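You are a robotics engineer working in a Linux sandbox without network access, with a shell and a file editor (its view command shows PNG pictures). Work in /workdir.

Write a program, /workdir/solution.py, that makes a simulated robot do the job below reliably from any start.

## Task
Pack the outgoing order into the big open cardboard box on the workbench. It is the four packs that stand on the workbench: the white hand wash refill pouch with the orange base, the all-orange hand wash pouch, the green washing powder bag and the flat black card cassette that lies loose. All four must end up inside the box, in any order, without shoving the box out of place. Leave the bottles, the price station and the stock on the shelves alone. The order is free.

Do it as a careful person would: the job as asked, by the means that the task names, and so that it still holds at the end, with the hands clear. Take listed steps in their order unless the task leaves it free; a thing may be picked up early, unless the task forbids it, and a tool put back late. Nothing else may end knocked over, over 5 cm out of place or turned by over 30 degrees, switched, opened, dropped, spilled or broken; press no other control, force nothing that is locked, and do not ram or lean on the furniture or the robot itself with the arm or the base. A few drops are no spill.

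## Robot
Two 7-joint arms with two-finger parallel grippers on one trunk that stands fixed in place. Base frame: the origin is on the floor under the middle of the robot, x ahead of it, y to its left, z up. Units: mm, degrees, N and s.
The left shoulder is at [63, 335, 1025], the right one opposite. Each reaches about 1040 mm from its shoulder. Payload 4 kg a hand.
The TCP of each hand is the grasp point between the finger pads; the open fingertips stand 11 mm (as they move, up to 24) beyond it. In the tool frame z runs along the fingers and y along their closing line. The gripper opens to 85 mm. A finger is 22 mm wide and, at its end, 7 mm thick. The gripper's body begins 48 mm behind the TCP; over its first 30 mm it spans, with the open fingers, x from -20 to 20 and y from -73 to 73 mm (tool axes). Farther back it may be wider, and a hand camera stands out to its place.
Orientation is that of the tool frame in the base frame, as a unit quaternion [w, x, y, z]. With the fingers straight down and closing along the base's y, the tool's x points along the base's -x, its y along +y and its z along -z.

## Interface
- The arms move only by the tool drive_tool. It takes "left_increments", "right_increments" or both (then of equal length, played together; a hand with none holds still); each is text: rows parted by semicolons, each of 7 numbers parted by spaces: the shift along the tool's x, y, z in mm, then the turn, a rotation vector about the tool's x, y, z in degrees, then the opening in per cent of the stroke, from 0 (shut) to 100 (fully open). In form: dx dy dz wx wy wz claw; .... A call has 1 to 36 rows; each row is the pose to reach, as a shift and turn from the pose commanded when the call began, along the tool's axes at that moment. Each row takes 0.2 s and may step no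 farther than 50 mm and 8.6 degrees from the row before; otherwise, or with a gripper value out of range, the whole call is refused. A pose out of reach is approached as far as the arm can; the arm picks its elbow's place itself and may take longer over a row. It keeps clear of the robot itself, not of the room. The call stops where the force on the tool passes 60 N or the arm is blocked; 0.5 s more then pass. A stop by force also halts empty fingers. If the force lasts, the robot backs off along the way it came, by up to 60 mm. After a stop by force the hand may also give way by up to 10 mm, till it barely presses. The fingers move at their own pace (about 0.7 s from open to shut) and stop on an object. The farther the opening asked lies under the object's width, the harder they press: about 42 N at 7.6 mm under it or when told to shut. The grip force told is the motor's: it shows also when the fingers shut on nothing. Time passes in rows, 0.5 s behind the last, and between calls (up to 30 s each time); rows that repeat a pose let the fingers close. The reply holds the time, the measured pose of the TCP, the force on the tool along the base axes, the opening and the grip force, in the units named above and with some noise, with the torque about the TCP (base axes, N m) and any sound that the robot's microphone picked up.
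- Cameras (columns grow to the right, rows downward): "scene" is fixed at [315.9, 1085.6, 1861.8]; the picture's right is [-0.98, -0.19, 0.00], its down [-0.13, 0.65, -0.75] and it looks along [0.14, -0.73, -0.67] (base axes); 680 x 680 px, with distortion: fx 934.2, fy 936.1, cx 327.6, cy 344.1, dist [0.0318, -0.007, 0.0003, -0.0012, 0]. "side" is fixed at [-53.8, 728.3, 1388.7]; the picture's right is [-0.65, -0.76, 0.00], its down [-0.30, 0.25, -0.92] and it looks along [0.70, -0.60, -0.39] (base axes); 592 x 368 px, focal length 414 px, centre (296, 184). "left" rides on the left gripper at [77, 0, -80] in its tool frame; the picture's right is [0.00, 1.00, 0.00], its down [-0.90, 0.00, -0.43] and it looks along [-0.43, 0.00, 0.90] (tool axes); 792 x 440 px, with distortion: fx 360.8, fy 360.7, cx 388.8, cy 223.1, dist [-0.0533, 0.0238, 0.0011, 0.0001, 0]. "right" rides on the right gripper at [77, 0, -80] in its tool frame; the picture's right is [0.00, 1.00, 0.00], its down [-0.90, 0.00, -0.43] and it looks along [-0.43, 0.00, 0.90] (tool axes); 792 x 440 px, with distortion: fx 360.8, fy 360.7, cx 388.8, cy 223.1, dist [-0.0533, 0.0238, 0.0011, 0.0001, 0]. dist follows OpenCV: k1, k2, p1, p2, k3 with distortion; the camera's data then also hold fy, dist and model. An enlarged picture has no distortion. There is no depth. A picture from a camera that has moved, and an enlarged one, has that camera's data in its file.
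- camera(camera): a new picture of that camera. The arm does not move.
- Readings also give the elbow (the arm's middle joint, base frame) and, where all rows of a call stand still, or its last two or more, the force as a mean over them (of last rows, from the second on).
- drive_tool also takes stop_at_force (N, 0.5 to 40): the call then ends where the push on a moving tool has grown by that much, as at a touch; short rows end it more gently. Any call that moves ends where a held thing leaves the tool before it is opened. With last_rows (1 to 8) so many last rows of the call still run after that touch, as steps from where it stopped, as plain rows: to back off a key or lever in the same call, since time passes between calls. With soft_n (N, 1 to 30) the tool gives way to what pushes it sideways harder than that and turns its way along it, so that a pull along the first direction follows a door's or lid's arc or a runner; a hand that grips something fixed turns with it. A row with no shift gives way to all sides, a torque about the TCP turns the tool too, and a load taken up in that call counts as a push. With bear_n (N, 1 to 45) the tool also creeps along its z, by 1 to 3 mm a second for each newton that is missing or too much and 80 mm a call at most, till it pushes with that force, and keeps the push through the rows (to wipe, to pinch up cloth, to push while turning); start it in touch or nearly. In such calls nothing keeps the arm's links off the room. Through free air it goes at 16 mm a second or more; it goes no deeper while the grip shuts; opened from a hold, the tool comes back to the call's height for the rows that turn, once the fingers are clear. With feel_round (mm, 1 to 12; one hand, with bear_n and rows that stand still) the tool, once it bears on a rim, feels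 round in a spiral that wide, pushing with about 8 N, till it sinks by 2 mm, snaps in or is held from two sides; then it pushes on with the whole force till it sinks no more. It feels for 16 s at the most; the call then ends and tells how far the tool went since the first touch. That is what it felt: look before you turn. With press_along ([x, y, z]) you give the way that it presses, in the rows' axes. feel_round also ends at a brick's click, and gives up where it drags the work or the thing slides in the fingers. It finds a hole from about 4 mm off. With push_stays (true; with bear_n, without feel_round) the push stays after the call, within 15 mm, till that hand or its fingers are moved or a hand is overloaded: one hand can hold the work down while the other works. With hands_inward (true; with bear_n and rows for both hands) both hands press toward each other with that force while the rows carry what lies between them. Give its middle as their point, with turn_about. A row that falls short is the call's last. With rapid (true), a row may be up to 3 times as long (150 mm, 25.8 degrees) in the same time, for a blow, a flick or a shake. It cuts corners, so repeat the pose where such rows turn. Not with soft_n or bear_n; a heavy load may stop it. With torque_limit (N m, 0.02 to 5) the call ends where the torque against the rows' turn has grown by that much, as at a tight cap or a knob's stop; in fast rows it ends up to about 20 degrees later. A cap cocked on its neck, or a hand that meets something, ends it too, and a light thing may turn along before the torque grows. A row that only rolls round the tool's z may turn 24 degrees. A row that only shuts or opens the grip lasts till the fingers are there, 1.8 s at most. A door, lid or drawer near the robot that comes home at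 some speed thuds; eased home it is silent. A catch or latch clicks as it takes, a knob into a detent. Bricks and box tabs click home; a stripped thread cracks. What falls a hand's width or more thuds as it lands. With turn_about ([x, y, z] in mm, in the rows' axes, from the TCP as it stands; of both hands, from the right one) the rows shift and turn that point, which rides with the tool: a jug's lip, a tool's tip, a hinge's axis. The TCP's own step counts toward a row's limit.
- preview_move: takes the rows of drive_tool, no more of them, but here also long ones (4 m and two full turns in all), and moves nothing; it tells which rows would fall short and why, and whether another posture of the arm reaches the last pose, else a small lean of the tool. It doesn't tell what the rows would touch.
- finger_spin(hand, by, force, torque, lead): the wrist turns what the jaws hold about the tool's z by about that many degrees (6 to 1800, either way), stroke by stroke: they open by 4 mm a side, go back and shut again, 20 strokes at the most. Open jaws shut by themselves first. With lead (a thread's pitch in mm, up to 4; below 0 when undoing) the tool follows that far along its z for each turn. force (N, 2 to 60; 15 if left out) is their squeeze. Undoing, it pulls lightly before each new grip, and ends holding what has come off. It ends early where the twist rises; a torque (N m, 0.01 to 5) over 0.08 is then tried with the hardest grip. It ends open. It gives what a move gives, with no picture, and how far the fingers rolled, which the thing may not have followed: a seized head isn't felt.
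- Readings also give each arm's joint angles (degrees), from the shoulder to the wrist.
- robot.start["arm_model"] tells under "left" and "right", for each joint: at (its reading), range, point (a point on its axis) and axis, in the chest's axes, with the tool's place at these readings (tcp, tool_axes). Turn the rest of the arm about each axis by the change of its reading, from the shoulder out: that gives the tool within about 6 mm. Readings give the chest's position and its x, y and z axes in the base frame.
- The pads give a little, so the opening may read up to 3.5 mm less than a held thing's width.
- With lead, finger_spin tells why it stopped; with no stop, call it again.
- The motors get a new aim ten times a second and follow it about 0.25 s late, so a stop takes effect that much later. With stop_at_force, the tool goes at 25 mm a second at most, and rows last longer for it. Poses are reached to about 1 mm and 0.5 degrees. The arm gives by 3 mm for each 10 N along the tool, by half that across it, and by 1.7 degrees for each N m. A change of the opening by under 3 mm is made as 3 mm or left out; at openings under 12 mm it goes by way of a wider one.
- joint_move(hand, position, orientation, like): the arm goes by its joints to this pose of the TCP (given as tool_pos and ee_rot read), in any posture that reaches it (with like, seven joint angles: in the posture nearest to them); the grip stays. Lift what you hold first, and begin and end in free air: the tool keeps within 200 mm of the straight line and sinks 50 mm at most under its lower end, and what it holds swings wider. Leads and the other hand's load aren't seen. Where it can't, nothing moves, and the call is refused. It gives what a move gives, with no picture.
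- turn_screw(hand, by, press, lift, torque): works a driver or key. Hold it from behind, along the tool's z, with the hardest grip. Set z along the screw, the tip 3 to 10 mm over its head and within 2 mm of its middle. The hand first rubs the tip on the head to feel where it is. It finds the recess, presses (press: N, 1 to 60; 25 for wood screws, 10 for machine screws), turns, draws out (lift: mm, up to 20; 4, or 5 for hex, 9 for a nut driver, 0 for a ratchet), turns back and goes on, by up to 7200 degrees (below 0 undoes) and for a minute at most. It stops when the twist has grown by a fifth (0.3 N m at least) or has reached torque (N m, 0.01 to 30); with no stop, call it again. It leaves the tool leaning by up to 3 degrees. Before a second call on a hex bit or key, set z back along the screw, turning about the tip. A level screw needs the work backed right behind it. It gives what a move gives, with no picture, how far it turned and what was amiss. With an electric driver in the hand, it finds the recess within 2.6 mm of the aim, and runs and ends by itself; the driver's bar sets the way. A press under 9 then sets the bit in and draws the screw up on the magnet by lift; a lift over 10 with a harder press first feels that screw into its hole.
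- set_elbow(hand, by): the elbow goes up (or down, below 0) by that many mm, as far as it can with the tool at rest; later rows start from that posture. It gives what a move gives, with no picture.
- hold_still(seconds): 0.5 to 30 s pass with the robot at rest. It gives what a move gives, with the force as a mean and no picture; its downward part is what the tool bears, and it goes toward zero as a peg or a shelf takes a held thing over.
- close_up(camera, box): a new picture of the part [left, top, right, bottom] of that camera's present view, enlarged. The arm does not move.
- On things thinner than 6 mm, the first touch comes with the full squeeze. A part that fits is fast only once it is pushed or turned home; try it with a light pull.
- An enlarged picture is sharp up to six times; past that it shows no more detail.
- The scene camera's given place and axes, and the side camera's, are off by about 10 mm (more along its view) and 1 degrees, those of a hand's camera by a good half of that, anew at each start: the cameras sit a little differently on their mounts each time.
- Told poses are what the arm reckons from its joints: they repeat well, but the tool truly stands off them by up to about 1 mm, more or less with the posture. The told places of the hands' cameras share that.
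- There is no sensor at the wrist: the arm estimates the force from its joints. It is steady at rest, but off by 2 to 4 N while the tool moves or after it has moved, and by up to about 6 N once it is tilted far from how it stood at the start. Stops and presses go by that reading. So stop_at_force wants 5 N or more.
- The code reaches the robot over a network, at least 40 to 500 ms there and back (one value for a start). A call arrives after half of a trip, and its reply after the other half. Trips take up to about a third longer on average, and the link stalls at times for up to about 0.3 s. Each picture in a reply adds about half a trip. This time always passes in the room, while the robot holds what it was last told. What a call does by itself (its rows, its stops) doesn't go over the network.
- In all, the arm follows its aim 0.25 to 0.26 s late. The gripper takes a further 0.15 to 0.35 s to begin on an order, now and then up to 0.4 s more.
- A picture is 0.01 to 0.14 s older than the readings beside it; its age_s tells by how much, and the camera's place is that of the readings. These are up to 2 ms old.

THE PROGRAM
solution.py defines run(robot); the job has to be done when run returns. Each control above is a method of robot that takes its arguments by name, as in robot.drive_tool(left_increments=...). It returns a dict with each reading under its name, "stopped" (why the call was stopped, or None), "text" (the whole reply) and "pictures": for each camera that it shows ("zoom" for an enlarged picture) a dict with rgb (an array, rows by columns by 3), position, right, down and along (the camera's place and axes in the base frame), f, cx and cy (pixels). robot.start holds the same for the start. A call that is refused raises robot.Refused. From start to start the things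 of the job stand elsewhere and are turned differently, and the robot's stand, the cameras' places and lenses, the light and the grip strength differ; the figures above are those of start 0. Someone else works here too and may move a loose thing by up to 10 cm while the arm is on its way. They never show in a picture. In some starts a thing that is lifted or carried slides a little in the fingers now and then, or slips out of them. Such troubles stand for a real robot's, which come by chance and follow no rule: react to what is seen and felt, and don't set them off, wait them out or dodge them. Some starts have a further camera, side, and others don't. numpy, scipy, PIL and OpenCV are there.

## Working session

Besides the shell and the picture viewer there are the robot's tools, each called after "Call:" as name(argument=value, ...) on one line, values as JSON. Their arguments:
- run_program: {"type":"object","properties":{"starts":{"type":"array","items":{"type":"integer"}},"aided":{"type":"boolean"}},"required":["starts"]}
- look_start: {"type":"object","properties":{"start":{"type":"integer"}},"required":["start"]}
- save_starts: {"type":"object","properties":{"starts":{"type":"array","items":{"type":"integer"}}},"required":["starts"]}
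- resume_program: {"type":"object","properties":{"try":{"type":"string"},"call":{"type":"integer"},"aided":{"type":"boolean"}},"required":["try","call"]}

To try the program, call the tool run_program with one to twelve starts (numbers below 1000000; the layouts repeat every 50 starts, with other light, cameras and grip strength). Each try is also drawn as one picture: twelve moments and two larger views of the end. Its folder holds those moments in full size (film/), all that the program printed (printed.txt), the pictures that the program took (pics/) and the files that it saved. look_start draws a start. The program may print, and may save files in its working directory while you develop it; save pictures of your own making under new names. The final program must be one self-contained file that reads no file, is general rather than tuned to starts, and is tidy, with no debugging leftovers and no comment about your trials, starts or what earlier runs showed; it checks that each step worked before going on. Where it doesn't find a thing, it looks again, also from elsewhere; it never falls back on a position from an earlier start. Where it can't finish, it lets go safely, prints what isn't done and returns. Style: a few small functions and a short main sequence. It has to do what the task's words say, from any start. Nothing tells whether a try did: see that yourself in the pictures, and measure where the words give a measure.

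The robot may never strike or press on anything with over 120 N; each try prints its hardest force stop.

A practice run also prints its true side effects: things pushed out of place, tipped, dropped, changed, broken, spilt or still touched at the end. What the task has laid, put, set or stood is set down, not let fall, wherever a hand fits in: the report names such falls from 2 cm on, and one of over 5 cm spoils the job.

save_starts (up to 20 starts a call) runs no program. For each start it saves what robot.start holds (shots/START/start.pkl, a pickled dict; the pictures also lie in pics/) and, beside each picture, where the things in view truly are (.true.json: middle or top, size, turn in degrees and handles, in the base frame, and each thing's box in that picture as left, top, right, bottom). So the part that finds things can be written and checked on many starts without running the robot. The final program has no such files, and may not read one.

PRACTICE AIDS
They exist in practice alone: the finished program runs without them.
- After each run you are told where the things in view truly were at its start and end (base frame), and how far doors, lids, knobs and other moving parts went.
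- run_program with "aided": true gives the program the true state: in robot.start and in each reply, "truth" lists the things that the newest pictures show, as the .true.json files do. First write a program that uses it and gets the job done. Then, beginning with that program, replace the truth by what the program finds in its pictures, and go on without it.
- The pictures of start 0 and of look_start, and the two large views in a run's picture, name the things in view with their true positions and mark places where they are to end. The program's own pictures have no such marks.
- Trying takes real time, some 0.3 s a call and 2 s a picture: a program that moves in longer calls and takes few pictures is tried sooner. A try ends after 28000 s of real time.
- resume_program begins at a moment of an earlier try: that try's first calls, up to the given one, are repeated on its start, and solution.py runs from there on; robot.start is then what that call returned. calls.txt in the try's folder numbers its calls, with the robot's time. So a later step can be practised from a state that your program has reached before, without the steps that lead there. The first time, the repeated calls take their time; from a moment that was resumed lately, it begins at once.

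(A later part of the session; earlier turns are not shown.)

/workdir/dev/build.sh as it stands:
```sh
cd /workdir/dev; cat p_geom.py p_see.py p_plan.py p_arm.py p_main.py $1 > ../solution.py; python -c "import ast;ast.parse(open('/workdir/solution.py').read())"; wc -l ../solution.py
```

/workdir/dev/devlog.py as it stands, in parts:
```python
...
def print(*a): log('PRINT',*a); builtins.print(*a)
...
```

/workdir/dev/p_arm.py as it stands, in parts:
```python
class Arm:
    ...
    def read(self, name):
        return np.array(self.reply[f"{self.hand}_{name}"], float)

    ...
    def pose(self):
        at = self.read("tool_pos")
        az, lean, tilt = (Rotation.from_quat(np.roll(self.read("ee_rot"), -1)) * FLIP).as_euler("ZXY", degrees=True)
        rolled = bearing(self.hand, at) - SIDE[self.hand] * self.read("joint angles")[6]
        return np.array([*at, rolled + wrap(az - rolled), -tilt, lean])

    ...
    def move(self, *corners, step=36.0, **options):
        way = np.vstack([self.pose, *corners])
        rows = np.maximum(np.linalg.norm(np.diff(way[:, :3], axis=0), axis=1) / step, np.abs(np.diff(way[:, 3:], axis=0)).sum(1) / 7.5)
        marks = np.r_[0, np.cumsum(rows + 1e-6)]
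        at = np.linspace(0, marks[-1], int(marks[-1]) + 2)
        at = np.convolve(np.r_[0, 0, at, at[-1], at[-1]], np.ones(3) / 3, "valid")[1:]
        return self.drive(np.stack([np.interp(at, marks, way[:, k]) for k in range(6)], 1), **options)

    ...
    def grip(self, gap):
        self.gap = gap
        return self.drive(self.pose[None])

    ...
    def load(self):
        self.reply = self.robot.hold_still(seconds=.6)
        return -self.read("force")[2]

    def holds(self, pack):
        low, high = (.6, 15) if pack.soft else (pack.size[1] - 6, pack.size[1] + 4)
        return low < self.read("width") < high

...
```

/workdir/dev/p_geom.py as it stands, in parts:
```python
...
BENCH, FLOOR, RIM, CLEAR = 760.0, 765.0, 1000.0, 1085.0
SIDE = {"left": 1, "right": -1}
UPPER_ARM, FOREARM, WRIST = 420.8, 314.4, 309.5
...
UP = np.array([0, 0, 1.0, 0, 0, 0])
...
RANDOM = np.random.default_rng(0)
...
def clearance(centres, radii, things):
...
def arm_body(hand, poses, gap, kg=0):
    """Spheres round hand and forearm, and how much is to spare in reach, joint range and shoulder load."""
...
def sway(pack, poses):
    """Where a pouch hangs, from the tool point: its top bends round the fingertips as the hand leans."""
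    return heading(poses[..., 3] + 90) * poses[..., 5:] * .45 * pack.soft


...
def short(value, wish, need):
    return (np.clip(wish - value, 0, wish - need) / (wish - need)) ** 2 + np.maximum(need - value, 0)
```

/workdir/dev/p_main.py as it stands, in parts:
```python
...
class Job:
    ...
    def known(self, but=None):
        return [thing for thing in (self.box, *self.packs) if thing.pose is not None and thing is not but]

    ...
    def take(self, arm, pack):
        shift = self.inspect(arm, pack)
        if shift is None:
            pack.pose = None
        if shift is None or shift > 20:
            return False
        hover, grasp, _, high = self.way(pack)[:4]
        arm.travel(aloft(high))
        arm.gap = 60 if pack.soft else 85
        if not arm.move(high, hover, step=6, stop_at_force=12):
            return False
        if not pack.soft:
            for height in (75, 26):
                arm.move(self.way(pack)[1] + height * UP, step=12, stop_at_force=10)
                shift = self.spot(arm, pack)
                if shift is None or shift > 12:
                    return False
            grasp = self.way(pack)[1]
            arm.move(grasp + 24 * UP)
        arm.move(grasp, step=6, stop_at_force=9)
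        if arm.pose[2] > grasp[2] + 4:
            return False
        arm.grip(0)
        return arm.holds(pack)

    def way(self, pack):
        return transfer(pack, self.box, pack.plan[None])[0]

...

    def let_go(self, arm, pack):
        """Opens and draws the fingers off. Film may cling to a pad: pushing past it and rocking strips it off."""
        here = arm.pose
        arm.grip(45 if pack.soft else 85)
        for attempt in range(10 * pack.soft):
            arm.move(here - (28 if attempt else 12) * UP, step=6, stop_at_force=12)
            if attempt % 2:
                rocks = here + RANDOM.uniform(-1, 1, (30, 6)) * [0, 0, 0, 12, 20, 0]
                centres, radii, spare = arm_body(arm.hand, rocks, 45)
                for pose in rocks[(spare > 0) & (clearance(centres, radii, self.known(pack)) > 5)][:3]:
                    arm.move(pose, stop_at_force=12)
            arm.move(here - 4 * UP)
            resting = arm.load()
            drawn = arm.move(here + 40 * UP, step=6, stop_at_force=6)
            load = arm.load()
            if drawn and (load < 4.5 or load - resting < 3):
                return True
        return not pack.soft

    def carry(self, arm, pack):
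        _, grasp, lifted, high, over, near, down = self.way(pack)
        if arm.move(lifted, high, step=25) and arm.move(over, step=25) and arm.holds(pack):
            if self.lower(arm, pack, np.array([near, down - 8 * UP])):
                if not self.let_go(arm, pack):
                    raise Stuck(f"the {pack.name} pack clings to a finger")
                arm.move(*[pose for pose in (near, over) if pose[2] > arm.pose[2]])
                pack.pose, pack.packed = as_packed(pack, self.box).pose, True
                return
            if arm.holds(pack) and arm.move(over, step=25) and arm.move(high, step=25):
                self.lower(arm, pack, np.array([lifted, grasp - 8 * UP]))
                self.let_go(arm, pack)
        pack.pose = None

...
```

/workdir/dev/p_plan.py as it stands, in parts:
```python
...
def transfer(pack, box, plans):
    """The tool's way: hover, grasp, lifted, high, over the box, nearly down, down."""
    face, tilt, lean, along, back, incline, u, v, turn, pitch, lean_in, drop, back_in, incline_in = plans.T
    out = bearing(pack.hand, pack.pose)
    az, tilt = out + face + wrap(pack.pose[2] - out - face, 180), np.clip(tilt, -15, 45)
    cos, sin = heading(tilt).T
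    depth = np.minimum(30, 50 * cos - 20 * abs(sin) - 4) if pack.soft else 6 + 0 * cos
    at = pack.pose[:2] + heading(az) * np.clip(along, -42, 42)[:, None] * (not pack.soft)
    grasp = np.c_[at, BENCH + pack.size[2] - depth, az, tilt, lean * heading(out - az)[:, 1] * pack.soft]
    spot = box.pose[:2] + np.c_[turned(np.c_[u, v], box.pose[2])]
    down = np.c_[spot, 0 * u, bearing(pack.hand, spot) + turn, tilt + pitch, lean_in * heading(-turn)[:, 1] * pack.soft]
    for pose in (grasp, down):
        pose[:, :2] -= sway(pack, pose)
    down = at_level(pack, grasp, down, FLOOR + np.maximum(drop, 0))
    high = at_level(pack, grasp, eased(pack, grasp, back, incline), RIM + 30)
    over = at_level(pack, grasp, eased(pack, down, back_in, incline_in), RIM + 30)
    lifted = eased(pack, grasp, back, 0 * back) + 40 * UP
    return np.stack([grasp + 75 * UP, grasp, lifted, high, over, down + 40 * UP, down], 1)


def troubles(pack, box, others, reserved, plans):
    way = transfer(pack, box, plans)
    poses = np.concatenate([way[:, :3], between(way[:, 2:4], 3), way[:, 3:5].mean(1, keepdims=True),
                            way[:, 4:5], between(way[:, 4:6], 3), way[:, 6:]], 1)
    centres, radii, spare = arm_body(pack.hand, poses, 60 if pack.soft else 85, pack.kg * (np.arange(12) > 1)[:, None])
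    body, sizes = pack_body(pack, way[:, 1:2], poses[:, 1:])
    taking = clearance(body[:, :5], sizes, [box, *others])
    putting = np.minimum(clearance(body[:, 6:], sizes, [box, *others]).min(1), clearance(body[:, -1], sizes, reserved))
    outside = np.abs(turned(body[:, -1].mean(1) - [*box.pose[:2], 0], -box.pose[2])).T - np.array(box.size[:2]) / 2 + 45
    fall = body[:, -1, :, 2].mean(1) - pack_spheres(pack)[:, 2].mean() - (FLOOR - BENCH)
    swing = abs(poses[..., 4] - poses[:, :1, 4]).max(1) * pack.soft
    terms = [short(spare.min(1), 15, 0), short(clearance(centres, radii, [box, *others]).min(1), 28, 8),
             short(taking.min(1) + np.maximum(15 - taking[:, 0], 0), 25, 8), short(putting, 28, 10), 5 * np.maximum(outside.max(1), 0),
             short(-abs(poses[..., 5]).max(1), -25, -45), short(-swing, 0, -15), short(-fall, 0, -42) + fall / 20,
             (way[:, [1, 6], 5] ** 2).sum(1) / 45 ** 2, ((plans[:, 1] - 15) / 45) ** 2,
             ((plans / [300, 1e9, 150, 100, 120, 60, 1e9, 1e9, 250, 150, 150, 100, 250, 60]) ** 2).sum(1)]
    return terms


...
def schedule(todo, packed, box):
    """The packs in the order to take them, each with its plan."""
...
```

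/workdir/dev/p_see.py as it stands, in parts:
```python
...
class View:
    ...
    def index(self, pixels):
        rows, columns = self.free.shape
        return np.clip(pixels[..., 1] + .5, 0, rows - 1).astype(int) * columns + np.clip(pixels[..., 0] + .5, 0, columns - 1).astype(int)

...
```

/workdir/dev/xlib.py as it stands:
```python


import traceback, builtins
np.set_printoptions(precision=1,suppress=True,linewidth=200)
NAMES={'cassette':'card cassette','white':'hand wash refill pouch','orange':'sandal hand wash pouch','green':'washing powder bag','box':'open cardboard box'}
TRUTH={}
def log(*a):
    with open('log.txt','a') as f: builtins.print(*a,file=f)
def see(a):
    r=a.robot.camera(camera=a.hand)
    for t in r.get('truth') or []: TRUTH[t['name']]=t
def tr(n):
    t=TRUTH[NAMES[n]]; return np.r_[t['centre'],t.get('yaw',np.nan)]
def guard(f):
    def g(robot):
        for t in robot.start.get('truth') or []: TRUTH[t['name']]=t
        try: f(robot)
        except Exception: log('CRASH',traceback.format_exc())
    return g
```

Call:
resume_program(try="031_start4", call=57, aided=true)

```text
start 4: the program ran to its end; ended at 198 s after 8 calls; force stops 0; side effects: none; picture: runs/043_start4/film.png
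truly, at the start (base frame, mm): card cassette middle [522.0, 434.0, 775.0], turned 174.0 degrees; open cardboard box middle [580.0, 140.0, 880.0], turned 179.0 degrees; sandal hand wash pouch middle [449.0, -298.0, 872.0], turned -117.0 degrees; washing powder bag middle [721.0, 436.0, 870.0], turned 180.0 degrees; hand wash refill pouch middle [522.0, -492.0, 872.0], turned -79.0 degrees
truly, at the end (base frame, mm): card cassette middle [676.0, 174.0, 781.0], turned 139.0 degrees; open cardboard box middle [580.0, 140.0, 880.0], turned 179.0 degrees; sandal hand wash pouch middle [449.0, -298.0, 872.0], turned -117.0 degrees; washing powder bag middle [642.0, 60.0, 875.0]; hand wash refill pouch middle [522.0, -492.0, 872.0], turned -79.0 degrees; bottle cap middle [920.0, 370.0, 942.0], turned -110.0 degrees; left workbench drawer middle [582.0, 275.0, 638.0], slid to 0.0 (shut 0.0, open 475.0); middle workbench drawer middle [582.0, -130.0, 638.0], slid to 0.0 (shut 0.0, open 475.0); disinfectant bottle middle [920.0, 370.0, 853.0], turned -110.0 degrees
truly, parts that move: price station power key slides from 0 (shut) to 2 (open) mm: -0 at the start, -0 to -0 on the way, -0 at the end; left workbench drawer slides from 0 (shut) to 475 (open) mm: 0 at the start, 0 to 0 on the way, 0 at the end; middle workbench drawer slides from 0 (shut) to 475 (open) mm: 0 at the start, 0 to 0 on the way, 0 at the end
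regrip 40 load 1.1 bag [642.  60. 875.] |
```

```bash
cd /workdir/dev; cat > x1.py <<'E'
def run(robot):
    arm=Arm(robot,'left'); arm.gap=GAP
    here=arm.pose; arm.grip(GAP); V=lambda *a:np.array(a,float)
    for k in range(16):
        j=RANDOM.uniform(-1,1,6)*[8,8,8,15,15,15]-12*UP
        arm.move(here+j,step=8); arm.grip(0); w=arm.read('width'); arm.move(here+6*UP,step=8); arm.move(here); arm.grip(GAP)
        arm.move(here-8*UP)
        drawn=arm.move(here+30*UP,step=6,stop_at_force=7); load=arm.load()
        print(k,w,round(arm.pose[2]-here[2]),'load',load,end=' | ')
        if drawn and load<4.5: return
GAP=36
E
cat p_geom.py p_see.py p_plan.py p_arm.py xlib.py x1.py > ../solution.py
```

```text
(no output)
```

Call:
resume_program(try="031_start5", call=57)

```text
start 5: the program ran to its end; ended at 371 s after 129 calls; force stops 0; side effects: powder is still touched; picture: runs/044_start5/film.png
truly, at the start (base frame, mm): card cassette middle [446.0, 403.0, 775.0], turned 53.0 degrees; open cardboard box middle [810.0, 41.0, 880.0], turned 145.0 degrees; sandal hand wash pouch middle [481.0, -309.0, 872.0], turned 143.0 degrees; washing powder bag middle [620.0, 498.0, 870.0], turned 95.0 degrees; hand wash refill pouch middle [751.0, -395.0, 872.0], turned 75.0 degrees
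truly, at the end (base frame, mm): card cassette middle [838.0, 97.0, 781.0], turned -9.0 degrees; open cardboard box middle [811.0, 42.0, 880.0], turned 145.0 degrees; sandal hand wash pouch middle [481.0, -309.0, 872.0], turned 143.0 degrees; washing powder bag middle [765.0, 26.0, 880.0]; hand wash refill pouch middle [751.0, -395.0, 872.0], turned 75.0 degrees; bottle cap middle [920.0, 370.0, 942.0], turned -110.0 degrees; small toilet cleaner price card middle [1097.0, 101.0, 801.0], turned -90.0 degrees; disinfectant price card middle [1096.0, -57.0, 1183.0], turned -90.0 degrees; disinfectant bottle middle [920.0, 370.0, 853.0], turned -110.0 degrees
0 1.2 9 load 9.9 | 1 1.2 12 load 10.5 | 2 1.6 0 load 5.3 | 3 1.6 2 load 4.3 | 4 1.2 5 load 6.4 | 5 1.6 21 load 9.2 | 6 2.4 2 load 4.7 | 7 1.6 4 load 11.0 | 8 3.6 20 load 9.9 | 9 2.4 1 load 7.9 | 10 6.8 22 load 11.0 | 11 1.6 24 load 10.6 | 12 1.2 -1 load 9.4 | 13 1.6 1 load 9.1 | 14 1.6 1 load 7.5 | 15 1.2 3 load 10.6 |
```

```bash
cd /workdir/dev; python - <<'E'
s=open('p_plan.py').read()
s=s.replace("depth = np.minimum(30, 50 * cos - 20 * abs(sin) - 4) if pack.soft else 6 + 0 * cos","depth = np.minimum(DEPTH, 52 * cos - 20 * abs(sin)) if pack.soft else 6 + 0 * cos")
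s=s.replace("    terms = [short(spare","    shallow = (way[:, 1, 2] + DEPTH - BENCH - pack.size[2]) * pack.soft\n    terms = [(pack.kg * shallow / 9) ** 2, short(spare")
s=s.replace("return np.stack([grasp + 75 * UP,","return np.stack([grasp + 85 * UP,")
open('p_plan.py','w').write(s)
s=open('p_geom.py').read()
s=s.replace("poses[..., 5:] * .45 * pack.soft","poses[..., 5:] * .57 * pack.soft")
s=s.replace('SIDE = {','DEPTH = 47\nSIDE = {')
open('p_geom.py','w').write(s)
s=open('p_arm.py').read()
s=s.replace("(.6, 15) if pack.soft","(.6, 25) if pack.soft")
open('p_arm.py','w').write(s)
s=open('p_main.py').read()
a=s.index("    def let_go"); b=s.index("    def carry")
s=s[:a]+'''    def let_go(self, arm, pack):
        """Opens and draws the fingers off. Film may cling to a pad: pushing past it, rocking and pinching anew strip it off."""
        here = arm.pose
        arm.grip(45 if pack.soft else 85)
        for attempt in range(12 * pack.soft):
            arm.move(here - 6 * UP, step=6)
            resting = arm.load()
            drawn = arm.move(here + 35 * UP, step=6, stop_at_force=6)
            load = arm.load()
            if drawn and (load < 4.5 or load - resting < 3):
                return True
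            arm.move(here - (16 + 2 * attempt) * UP, step=6, stop_at_force=12)
            arm.move(here, step=6)
            if attempt % 3 == 1:
                arm.grip(0)
                arm.grip(45)
            if attempt % 3 == 2:
                rocks = here + RANDOM.uniform(-1, 1, (30, 6)) * [0, 0, 0, 8, 18, 0]
                centres, radii, spare = arm_body(arm.hand, rocks, 45)
                arm.move(*rocks[(spare > 0) & (clearance(centres, radii, self.known(pack)) > 5)][:4], here, stop_at_force=15)
        return not pack.soft

'''+s[b:]
s=s.replace("for height in (75, 26):","for height in (85, 26):")
open('p_main.py','w').write(s)
E
cat ld.py | head -30; cat > t_plan2.py <<'E'
import sys,time
from ld import *
def one(st):
    T=things_true(st)
    box=T[0]; t=time.process_time(); o,c=schedule(T[1:],[],box)
    txt=f'{st:2d} box {box.pose.round()} cost {c:.1f} {time.process_time()-t:.0f}s '
    for k,p in enumerate(o):
        w=transfer(p,box,p.plan[None])[0]
        txt+=f'| {p.name[0]} d{BENCH+p.size[2]-w[1,2]:.0f} t{w[:,4].min():.0f}-{w[:,4].max():.0f} l{abs(w[:,5]).max():.0f}/{abs(w[6,5]):.0f} '
    return txt
if __name__=='__main__':
    from multiprocessing import Pool
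    L=list(map(int,sys.argv[1:])) or range(40)
    with Pool(2) as P:
        for r in P.imap(one,L): print(r,flush=True)
E
cat common.py | head -30
```

```text
from common import *
import time,sys
for f in ('p_geom','p_plan','p_see'): exec(open(f'/workdir/dev/{f}.py').read())
def things():
    return {t.name:t for t in [Thing('box',(362,271,240)),Thing('cassette',(114,74,30),.2),Thing('green',(160,78,220),1.05),Thing('white',(125,72,225),.75),Thing('orange',(135,74,225),.75)]}
def survey(d):
    cams={h:Camera() for h in SIDE}; rs=[rec(f'{d}/sv_{h}_{k}.pkl') for h in SIDE for k in range(4)]
    views=[View(r['pic'],cams[r['hand']]) for r in rs]; key='/workdir/dev/out/cam_'+d.split('/')[-1]+'.pkl'
    if os.path.exists(key):
        for c,v in zip(cams.values(),pickle.load(open(key,'rb'))): c.offset,c.wood=v
    else:
        calibrate(views,list(cams.values())); pickle.dump([(c.offset,c.wood) for c in cams.values()],open(key,'wb'))
    return cams,views,rs[-1]
def perr(p,t):
    u,v=turned(p[:2]-t[:2],-t[2]); return np.array([u,v,wrap(p[2]-t[2],180)])
import pickle, json, glob, os, numpy as np, cv2
def load(s):
    d=pickle.load(open(f'/workdir/shots/{s}/start.pkl','rb'))
    T={}
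    for f in glob.glob(f'/workdir/shots/{s}/pics/*.true.json'):
        for t in json.load(open(f))['things']: T[t['name']]=t
    return d,T
def starts(): return sorted(int(x) for x in os.listdir('/workdir/shots'))
from scipy.spatial.transform import Rotation as Rot
def proj(pic,P):
    P=np.asarray(P,float)-pic['position']
    x,y,z=P@pic['right'],P@pic['down'],P@pic['along']
    x,y=x/z,y/z
    if 'dist' in pic:
        k1,k2,p1,p2,k3=pic['dist']; r2=x*x+y*y; f=1+k1*r2+k2*r2*r2+k3*r2**3
        x,y=x*f+2*p1*x*y+p2*(r2+2*x*x),y*f+p1*(r2+2*y*y)+2*p2*x*y
    return np.stack([pic['cx']+pic['f']*x,pic['cy']+pic.get('fy',pic['f'])*y],-1)
def rectify(pic,o,u,v,nu,nv):
    a,b=np.meshgrid(np.arange(nu),np.arange(nv))
    uv=proj(pic,np.array(o)+a[...,None]*np.array(u)+b[...,None]*np.array(v)).astype(np.float32)
    return cv2.remap(pic['rgb'],uv[...,0],uv[...,1],cv2.INTER_LINEAR)
NAMES={'cassette':'card cassette','white':'hand wash refill pouch','orange':'sandal hand wash pouch','green':'washing powder bag','box':'open cardboard box'}
np.set_printoptions(precision=1, suppress=True, linewidth=170)
def rec(f):
    d=pickle.load(open(f,'rb')); d['pic']['rgb']=cv2.imdecode(d['pic']['rgb'],1); return d
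def tp(d,n):
    t=d['truth'][NAMES[n]]; return np.array([*t['centre'][:2],t.get('yaw',np.nan)],float)
def dirs(): return sorted(os.path.dirname(f) for f in glob.glob('/workdir/runs/*/sv_right_3.pkl'))
```

```bash
cd /workdir/dev; ls; cat build.sh; cat p_geom.py
```

```text
build.sh
common.py
cy.py
devhooks.py
devlog.py
e1.py
e2.py
e3.py
e4.py
e5.py
e6.py
e7.py
e8.py
ld.py
lib0.py
mont.py
old_arm.py
old_geom.py
old_plan.py
out
p_arm.py
p_geom.py
p_main.py
p_plan.py
p_see.py
sh.sh
sheet.py
sm.py
summ.sh
t_cal.py
t_col.py
t_dbg.py
t_ik.py
t_near.py
t_plan.py
t_plan2.py
t_rim.py
t_see.py
t_snag.py
t_wall.py
v1.py
v2.py
v3.py
x1.py
x2.py
x3.py
xlib.py
cd /workdir/dev; cat p_geom.py p_see.py p_plan.py p_arm.py p_main.py $1 > ../solution.py; python -c "import ast;ast.parse(open('/workdir/solution.py').read())"; wc -l ../solution.py
from dataclasses import dataclass, replace
from functools import cached_property

import cv2
import numpy as np
from scipy.optimize import least_squares
from scipy.spatial.transform import Rotation

BENCH, FLOOR, RIM, CLEAR = 760.0, 765.0, 1000.0, 1085.0
DEPTH = 47
SIDE = {"left": 1, "right": -1}
UPPER_ARM, FOREARM, WRIST = 420.8, 314.4, 309.5
FLIP = Rotation.from_euler("x", 180, degrees=True)
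UP = np.array([0, 0, 1.0, 0, 0, 0])
CAMERA_PLACE, CAMERA_AIM = np.array([77, 0, -80]), np.array([-.34, 0, .94])
COLOURS = ("white", "green", "orange", "black", "card")
RANDOM = np.random.default_rng(0)


@dataclass(eq=False)
class Thing:
    name: str
    size: tuple
    kg: float = 0
    pose: np.ndarray = None
    plan: np.ndarray = None
    packed: bool = False

    @property
    def soft(self):
        return self.size[2] > 100

    @property
    def hand(self):
        return "left" if self.pose[1] > 0 else "right"


def wrap(turn, period=360):
    return (turn + period / 2) % period - period / 2


def turned(points, turn):
    c, s = np.cos(np.radians(turn)), np.sin(np.radians(turn))
    x, y = points[..., 0], points[..., 1]
    return c * x - s * y, s * x + c * y


def heading(turn):
    return np.stack([np.cos(np.radians(turn)), np.sin(np.radians(turn))], -1)


def placed(points, poses):
    x, y = turned(points, poses[..., 2:])
    return np.stack(np.broadcast_arrays(x + poses[..., :1], y + poses[..., 1:2], points[..., 2]), -1)


def dot(a, b):
    return np.einsum("...i,...i", a, b)


def length(v):
    return np.sqrt(dot(v, v) + 1e-9)


def unit(v):
    return v / length(v)[..., None]


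def minimise(cost, guess, spread, count=160, rounds=12):
    mean, spread = np.array(guess, float), np.array(spread, float)
    best, least = mean, np.inf
    for _ in range(rounds):
        trials = np.vstack([best, mean + spread * RANDOM.standard_normal((count, len(mean)))])
        costs = cost(trials)
        elite = trials[np.argsort(costs)[:count // 8]]
        best, least = elite[0], costs.min()
        mean, spread = elite.mean(0), .35 * spread + .7 * elite.std(0)
    return best, least


def attitude(poses):
    return Rotation.from_euler("ZXY", poses[..., [3, 5, 4]] * [1, 1, -1], degrees=True) * FLIP


def tool_axes(poses):
    (ca, ct, cl), (sa, st, sl) = (np.moveaxis(f(np.radians(poses[..., 3:])), -1, 0) for f in (np.cos, np.sin))
    x = np.stack([ca * ct + sa * sl * st, sa * ct - ca * sl * st, cl * st], -1)
    y = np.stack([sa * cl, -ca * cl, -sl], -1)
    return np.stack([x, y, np.cross(x, y)], -2)


def shoulder(hand):
    return np.array([63, 334.5 * SIDE[hand], 1025])


def bearing(hand, xy):
    d = xy[..., :2] - shoulder(hand)[:2]
    return np.degrees(np.arctan2(d[..., 1], d[..., 0]))


def hand_spheres(gap):
    tip = 24 - 13 * (gap / 85) ** 3
    finger = [(7, gap / 2 + 4, tip - 4, 5), (-7, gap / 2 + 4, tip - 4, 5), (0, gap / 2 + 3, tip - 24, 11),
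              (0, gap / 2 + 14, tip - 52, 17), (0, 29 + .32 * gap, tip - 71, 18), (0, 44 + .14 * gap, tip - 90, 20),
              (58, 27, -158, 28)]
    body = [(0, 0, -70, 22), (0, 0, -130, 45), (0, 0, -185, 40), (0, 0, -235, 40), (0, 0, -295, 48),
            (-43, 0, -102, 24), (81, 0, -102, 26)]
    return np.array(finger + [(x, -y, z, r) for x, y, z, r in finger] + body)


def pack_spheres(pack):
    w, t, h = pack.size
    if not pack.soft:
        return np.array([(x * (w / 2 - 12), y * (t / 2 - 12), BENCH + h / 2, h / 2) for x in (-1, 0, 1) for y in (-1, 1)])
    return np.array([(x * (w / 2 - 48), 0, BENCH + z, t / 2) for x in (-1, 1) for z in (t / 2, 85)]
                    + [(x * (w / 2 - 20), 0, BENCH + 12, 12) for x in (-1, 1)]
                    + [(x * (w / 2 - 10), 0, BENCH + h - z, 12) for x in (-1, 1) for z in (10, 65, 130)])


def solids(thing):
    x, y, yaw = thing.pose
    w, t, h = thing.size
    if thing.name == "box":
        return [(x, y, yaw, w / 2 + 8, t / 2 + 8, RIM, 8), (x, y, yaw, w / 2 + 21, t / 2 + 21, RIM - 70, 21)]
    if thing.soft:
        return [(x, y, yaw, w / 2 - 22, t / 2 - 11, BENCH + .6 * h, 999), (x, y, yaw, w / 2 - 8, 3, FLOOR + h, 999)]
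    return [(x, y, yaw, w / 2 - 6, t / 2 - 6, FLOOR + h, 999)]


def clearance(centres, radii, things):
    least = np.full(centres.shape[:-1], 999.0)
    for x, y, yaw, half_x, half_y, top, wall in (block for thing in things for block in solids(thing)):
        u, v = turned(centres - [x, y, 0], -yaw)
        u, v, above = abs(u) - half_x, abs(v) - half_y, centres[..., 2] - top
        beside = np.where((u > 0) & (v > 0), np.sqrt(u * u + v * v), np.maximum(u, v))
        beside = np.maximum(beside, -beside - wall)
        corner = np.sqrt(beside * beside + above * above)
        least = np.minimum(least, np.where((beside > 0) & (above > 0), corner, np.maximum(beside, above)))
    return (least - radii).min(-1)


def angle(sine, cosine):
    return np.degrees(np.arctan2(sine, cosine))


def posture(hand, poses):
    """The joint angles with the elbow up, and where elbow and wrist then are, from the shoulder."""
    axes = tool_axes(poses)
    x, z = axes[..., 0, :], axes[..., 2, :]
    wrist = poses[..., :3] - WRIST * z - shoulder(hand)
    span, out = length(wrist), unit(wrist)
    across = unit(np.cross([0, 0, 1], out))
    along = np.minimum((UPPER_ARM ** 2 - FOREARM ** 2 + span ** 2) / (2 * span), UPPER_ARM)[..., None]
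    elbow = out * along + np.cross(out, across) * np.sqrt(UPPER_ARM ** 2 - along ** 2)
    fore = unit(wrist - elbow)
    joints = [-SIDE[hand] * angle(out[..., 1], out[..., 0]), angle(dot(elbow, np.cross(across, [0, 0, 1])), elbow[..., 2]), 0 * span,
              angle(length(np.cross(elbow, fore)), dot(elbow, fore)), SIDE[hand] * angle(dot(z, across), dot(z, np.cross(across, fore))),
              angle(length(np.cross(fore, z)), dot(fore, z)), SIDE[hand] * angle(dot(np.cross(fore, x), z), dot(fore, x))]
    return np.array(joints), elbow, wrist


def arm_body(hand, poses, gap, kg=0):
    """Spheres round hand and forearm, and how much is to spare in reach, joint range and shoulder load."""
    (_, pitch, _, _, twist, bend, roll), elbow, wrist = posture(hand, poses)
    moment = length((1.98 * elbow + 1.94 * wrist + (1.05 + kg) * (poses[..., :3] - shoulder(hand)))[..., :2]) * 9.81e-3
    spare = np.min([731 - length(wrist), length(wrist) - 300, 2 * (pitch + 5), 2 * (115 - bend), 2 * (bend - 8), 125 - abs(twist),
                    160 - abs(roll), 10 * (33.7 - moment)], 0)
    spheres = hand_spheres(gap)
    forearm = (shoulder(hand) + wrist)[..., None, :] - unit(wrist - elbow)[..., None, :] * [[70], [150]]
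    centres = np.concatenate([poses[..., None, :3] + spheres[:, :3] @ tool_axes(poses), forearm], -2)
    return centres, np.append(spheres[:, 3], [45, 45]), spare


def sway(pack, poses):
    """Where a pouch hangs, from the tool point: its top bends round the fingertips as the hand leans."""
    return heading(poses[..., 3] + 90) * poses[..., 5:] * .57 * pack.soft


def pack_body(pack, grasps, poses):
    spheres = pack_spheres(pack)
    keep = [1, 1, 1, 1, 0, 0] if pack.soft else 1
    start, end = (p[..., :3] + np.insert(sway(pack, p), 2, 0, -1) for p in (grasps, poses))
    held = (placed(spheres, pack.pose) - start[..., None, :]) @ tool_axes(grasps * keep).swapaxes(-1, -2)
    return end[..., None, :] + held @ tool_axes(poses * keep), spheres[:, 3]


def short(value, wish, need):
    return (np.clip(wish - value, 0, wish - need) / (wish - need)) ** 2 + np.maximum(need - value, 0)
```

```bash
cd /workdir/dev; cat p_see.py
```

```text
def ramp(value, none, full):
    return np.clip((value - none) / (full - none), 0, 1)


class Camera:
    """A hand camera, with the error of its mount and the look of the bench in its colours."""

    def __init__(self):
        self.offset, self.wood = np.zeros(6), np.zeros(3)


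class View:
    def __init__(self, picture, camera):
        self.camera = camera
        self.position = np.array(picture["position"])
        self.axes = np.array([picture[k] for k in ("right", "down", "along")])
        self.lens = np.array([[picture["f"], 0, picture["cx"]], [0, picture["fy"], picture["cy"]], [0, 0, 1]])
        self.rgb = cv2.undistort(picture["rgb"], self.lens, np.array(picture["dist"]))
        v, u = np.indices(self.rgb.shape[:2])
        x, y = (u - picture["cx"]) / picture["f"], (v - picture["cy"]) / picture["fy"] - .2
        fingers = (y > 0) & (abs(x) > .31 + .3 * y) & (abs(x) < .47 + 1.25 * y)
        self.free = cv2.erode(np.uint8(self.rgb.any(2) & ~fingers), np.ones((9, 9)), borderValue=0)
        r, g, b = cv2.split(np.log(cv2.GaussianBlur(np.float32(self.rgb), (0, 0), 1) + 6))
        self.tones = cv2.merge([r - b, g - (r + b) / 2, (r + g + b) / 3])

    def mount(self, offset):
        return self.position + offset[:3] @ self.axes, Rotation.from_rotvec(offset[3:], degrees=True).as_matrix().T @ self.axes

    def project(self, points):
        position, axes = self.mount(self.camera.offset)
        seen = np.float32(points - position) @ np.float32(self.lens @ axes).T
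        return seen[..., :2] / np.maximum(seen[..., 2:], 1)

    def index(self, pixels):
        rows, columns = self.free.shape
        return np.clip(pixels[..., 1] + .5, 0, rows - 1).astype(int) * columns + np.clip(pixels[..., 0] + .5, 0, columns - 1).astype(int)

    def shows(self, thing, box):
        """The pixels in which a thing can appear: those in the box's mouth if it is packed, else the others."""
        if thing is box:
            return self.free.ravel()
        position, axes = self.mount(self.camera.offset)
        v, u = np.indices(self.free.shape)
        rays = np.dstack([u, v, np.ones_like(u)]) @ np.linalg.inv(self.lens).T @ axes
        depth = (position[2] - RIM) / np.maximum(-rays[..., 2:], 1e-3)
        x, y = turned(position[:2] + depth * rays[..., :2] - box.pose[:2], -box.pose[2])
        mouth = (abs(x) < box.size[0] / 2) & (abs(y) < box.size[1] / 2) & (position[2] > RIM)
        return (self.free * (mouth == thing.packed)).ravel()

    @cached_property
    def evidence(self):
        """Pixel by pixel, blurred and sharp: the colours that the packs have, then the edges by their direction."""
        warm, green, light = np.moveaxis(self.tones - self.camera.wood, -1, 0)
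        cool = ramp(warm, -.08, -.18) * ramp(warm, -.7, -.5)
        colours = {"white": cool * ramp(green, .02, -.01) * ramp(light, -1.2, -.7),
                   "green": cool * ramp(green, .01, .04),
                   "orange": ramp(warm, .2, .5),
                   "black": ramp(warm, -.05, -.2) * ramp(light - cv2.GaussianBlur(light, (0, 0), 12), 0, -.2),
                   "card": ramp(warm, -.2, -.08) * ramp(warm, .7, .4)}
        dx, dy = (cv2.Sobel(self.tones * np.float32([1, 2, 1.5]), -1, *order) / 8 for order in ((1, 0), (0, 1)))
        power = cv2.GaussianBlur((dx * dx + dy * dy).sum(2), (0, 0), 5) + .02 ** 2
        edges = [(dy * dy - dx * dx).sum(2) / power, -2 * (dx * dy).sum(2) / power]
        maps = np.float32(np.dstack([colours[name] for name in COLOURS] + edges) * self.free[..., None])
        return [m.reshape(-1, maps.shape[2]) for m in (cv2.GaussianBlur(maps, (0, 0), 4), maps)]


def calibrate(views, cameras):
    """Finds how the hand cameras sit on their mounts, from the points that several views share."""
    sift, rays, marks = cv2.SIFT_create(2500, contrastThreshold=.02), [], []
    for view in views:
        points, described = sift.detectAndCompute(view.rgb, view.free)
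        rays.append(unit(np.array([(*point.pt, 1) for point in points]) @ np.linalg.inv(view.lens).T))
        marks.append(described)
    pairs = np.array([(i, j, *rays[i][best.queryIdx], *rays[j][best.trainIdx]) for j in range(len(views)) for i in range(j)
                      for best, second in cv2.BFMatcher().knnMatch(marks[i], marks[j], k=2) if best.distance < .75 * second.distance])

    def meet(offsets, pairs):
        mounts = [view.mount(offsets.reshape(-1, 6)[cameras.index(view.camera)]) for view in views]
        positions, axes = (np.array(part) for part in zip(*mounts))
        i, j = pairs[:, :2].T.astype(int)
        a, b = (pairs[:, None, 2:5] @ axes[i])[:, 0], (pairs[:, None, 5:] @ axes[j])[:, 0]
        base, normal = positions[j] - positions[i], np.cross(a, b)
        depths = np.array([dot(np.cross(base, ray), normal) / (dot(normal, normal) + 1e-9) for ray in (b, a)])
        usable = (depths.min(0) > 180) & (dot(normal, normal) > .01)
        return 360 * dot(base, unit(normal)) / (np.hypot(*depths) + 1e-9), positions[i, 2] + a[:, 2] * depths[0] - BENCH, usable

    spread = np.tile([5, 5, 5, .5, .5, .5], len(cameras))
    offsets, on_bench = 0 * spread, []
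    miss, _, usable = meet(offsets, pairs)
    pairs = pairs[usable & (abs(miss) < 10)]

    def errors(offsets):
        miss, height, _ = meet(offsets, pairs)
        return np.r_[miss, height[on_bench] / 5, offsets / spread]

    for scale in (3, 1, .5):
        offsets = least_squares(errors, offsets, loss="cauchy", f_scale=scale, x_scale=spread).x
        on_bench = abs(meet(offsets, pairs)[1]) < 10
    bench = np.mgrid[480:900:10, -450:450:10, BENCH:BENCH + 1].reshape(3, -1).T
    for camera, offset in zip(cameras, offsets.reshape(-1, 6)):
        camera.offset = offset
        spots = [(view, view.index(view.project(bench))) for view in views if view.camera is camera]
        tones = np.vstack([view.tones.reshape(-1, 3)[at[view.free.flat[at] > 0]] for view, at in spots])
        camera.wood = np.median(tones[tones[:, 2] > np.median(tones[:, 2])], 0)


def ring(half_x, half_y, z, steps):
    points = between(np.array([(half_x * x, half_y * y, z) for x, y in ((1, 1), (-1, 1), (-1, -1), (1, -1), (1, 1))]), steps)
    return np.vstack([points[-1], points])


def outline(thing):
    """Chains of points along a thing's edges, and spots on it by the colours that they may show."""
    w, t, h = thing.size
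    top = FLOOR + h if thing.packed else BENCH + h
    if thing.name == "box":
        rims = [ring(w / 2 + out, t / 2 + out, RIM, 6) for out in (-1, 3, 7)]
        return rims, {"card": rims[1][1::2]}
    if not thing.soft:
        return [ring(45.5, 25, top, 4)], {"black": ring(w / 2 - 6, t / 2 - 6, top, 2)[1:], "white": ring(33, 8, top, 2)[1:]}
    side = np.array([(w / 2 - inset, 0, top - down) for down, inset in ((0, 0), (20, 1), (40, 3), (60, 6), (85, 9), (110, 12))])
    seam, brand, middle = ([(x * (w / 2 - 9 - down / 10), 0, top - down) for x in (-1, -.33, .33, 1)] for down in (7, 35, 110))
    base = [(x, y * (t / 2 - 8), top - h + 20) for x in (-20, 20) for y in (-1, 1)]
    spots = {"green": {"green": seam + brand + base, "green white": middle},
             "orange": {"orange": middle + base, "orange white": seam + brand},
             "white": {"white": seam + brand, "white orange": middle, "orange": base}}[thing.name]
    return [np.linspace(side[0], side[0] * [-1, 1, 1], 13), side, side * [-1, 1, 1]], spots


def matcher(thing, views, box):
    """A function that tells how well the views agree with the thing standing at given poses."""
    chains, spots = outline(thing)
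    points = np.vstack([*chains, *spots.values()])
    ends = np.cumsum([len(chain) for chain in chains])
    starts = np.setdiff1d(np.arange(ends[-1]), ends - 1)
    wanted = np.float32([[name in colours for name in COLOURS] for colours in spots for _ in spots[colours]])
    groups = np.float32([[(colours == group) / len(spots[group]) for group in spots] for colours in spots for _ in spots[colours]])
    masks = [view.shows(thing, box) for view in views]

    def match(poses, sharp):
        world = placed(points, poses)
        edges, colours, edges_seen, colours_seen = 0, 0, .15 * len(views), .15 * len(views)
        for view, mask in zip(views, masks):
            pixels, maps = view.project(world), view.evidence[sharp]
            step = pixels[:, starts + 1] - pixels[:, starts]
            dx, dy = step[..., 0], step[..., 1]
            edge, spot = view.index(pixels[:, starts] + step / 2), view.index(pixels[:, ends[-1]:])
            along = (maps[edge, -2] * (dx * dx - dy * dy) + maps[edge, -1] * 2 * dx * dy) / (dx * dx + dy * dy + 4)
            edges, edges_seen = edges + (along * mask[edge]).mean(1), edges_seen + mask[edge].mean(1)
            colours, colours_seen = colours + dot(maps[spot, :-2], wanted) * mask[spot] @ groups, colours_seen + mask[spot] @ groups
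        return (edges / edges_seen + .3) * (colours / colours_seen + .05).prod(1) ** (1 / len(spots))

    return match


def locate(thing, views, box, others, low, high):
    """The pose between the corners low and high that fits the views best, and how well it does."""
    match = matcher(thing, views, box)
    poses = np.mgrid[low[0]:high[0]:12, low[1]:high[1]:12, 0:180:(12 if thing.kg else 6)].reshape(3, -1).T.astype(float)
    poses = poses[clearance(np.insert(poses[:, None, :2], 2, BENCH, -1), 0, others) > 20]
    scores = np.concatenate([match(part, 0) for part in np.array_split(poses, len(poses) // 4000 + 1)])
    for count, spread in ((500, 5), (250, 4), (100, 3), (40, 2), (20, 1.5), (10, 1), (5, .5)):
        trials = poses[np.argsort(-scores)[:count], None] + spread * np.insert(RANDOM.standard_normal((5000 // count, 3)), 0, 0, 0)
        scores = match(trials.reshape(-1, 3), 1).reshape(len(trials), -1)
        poses, scores = trials[np.arange(len(trials)), scores.argmax(1)], scores.max(1)
    return poses[scores.argmax()], scores.max()
```

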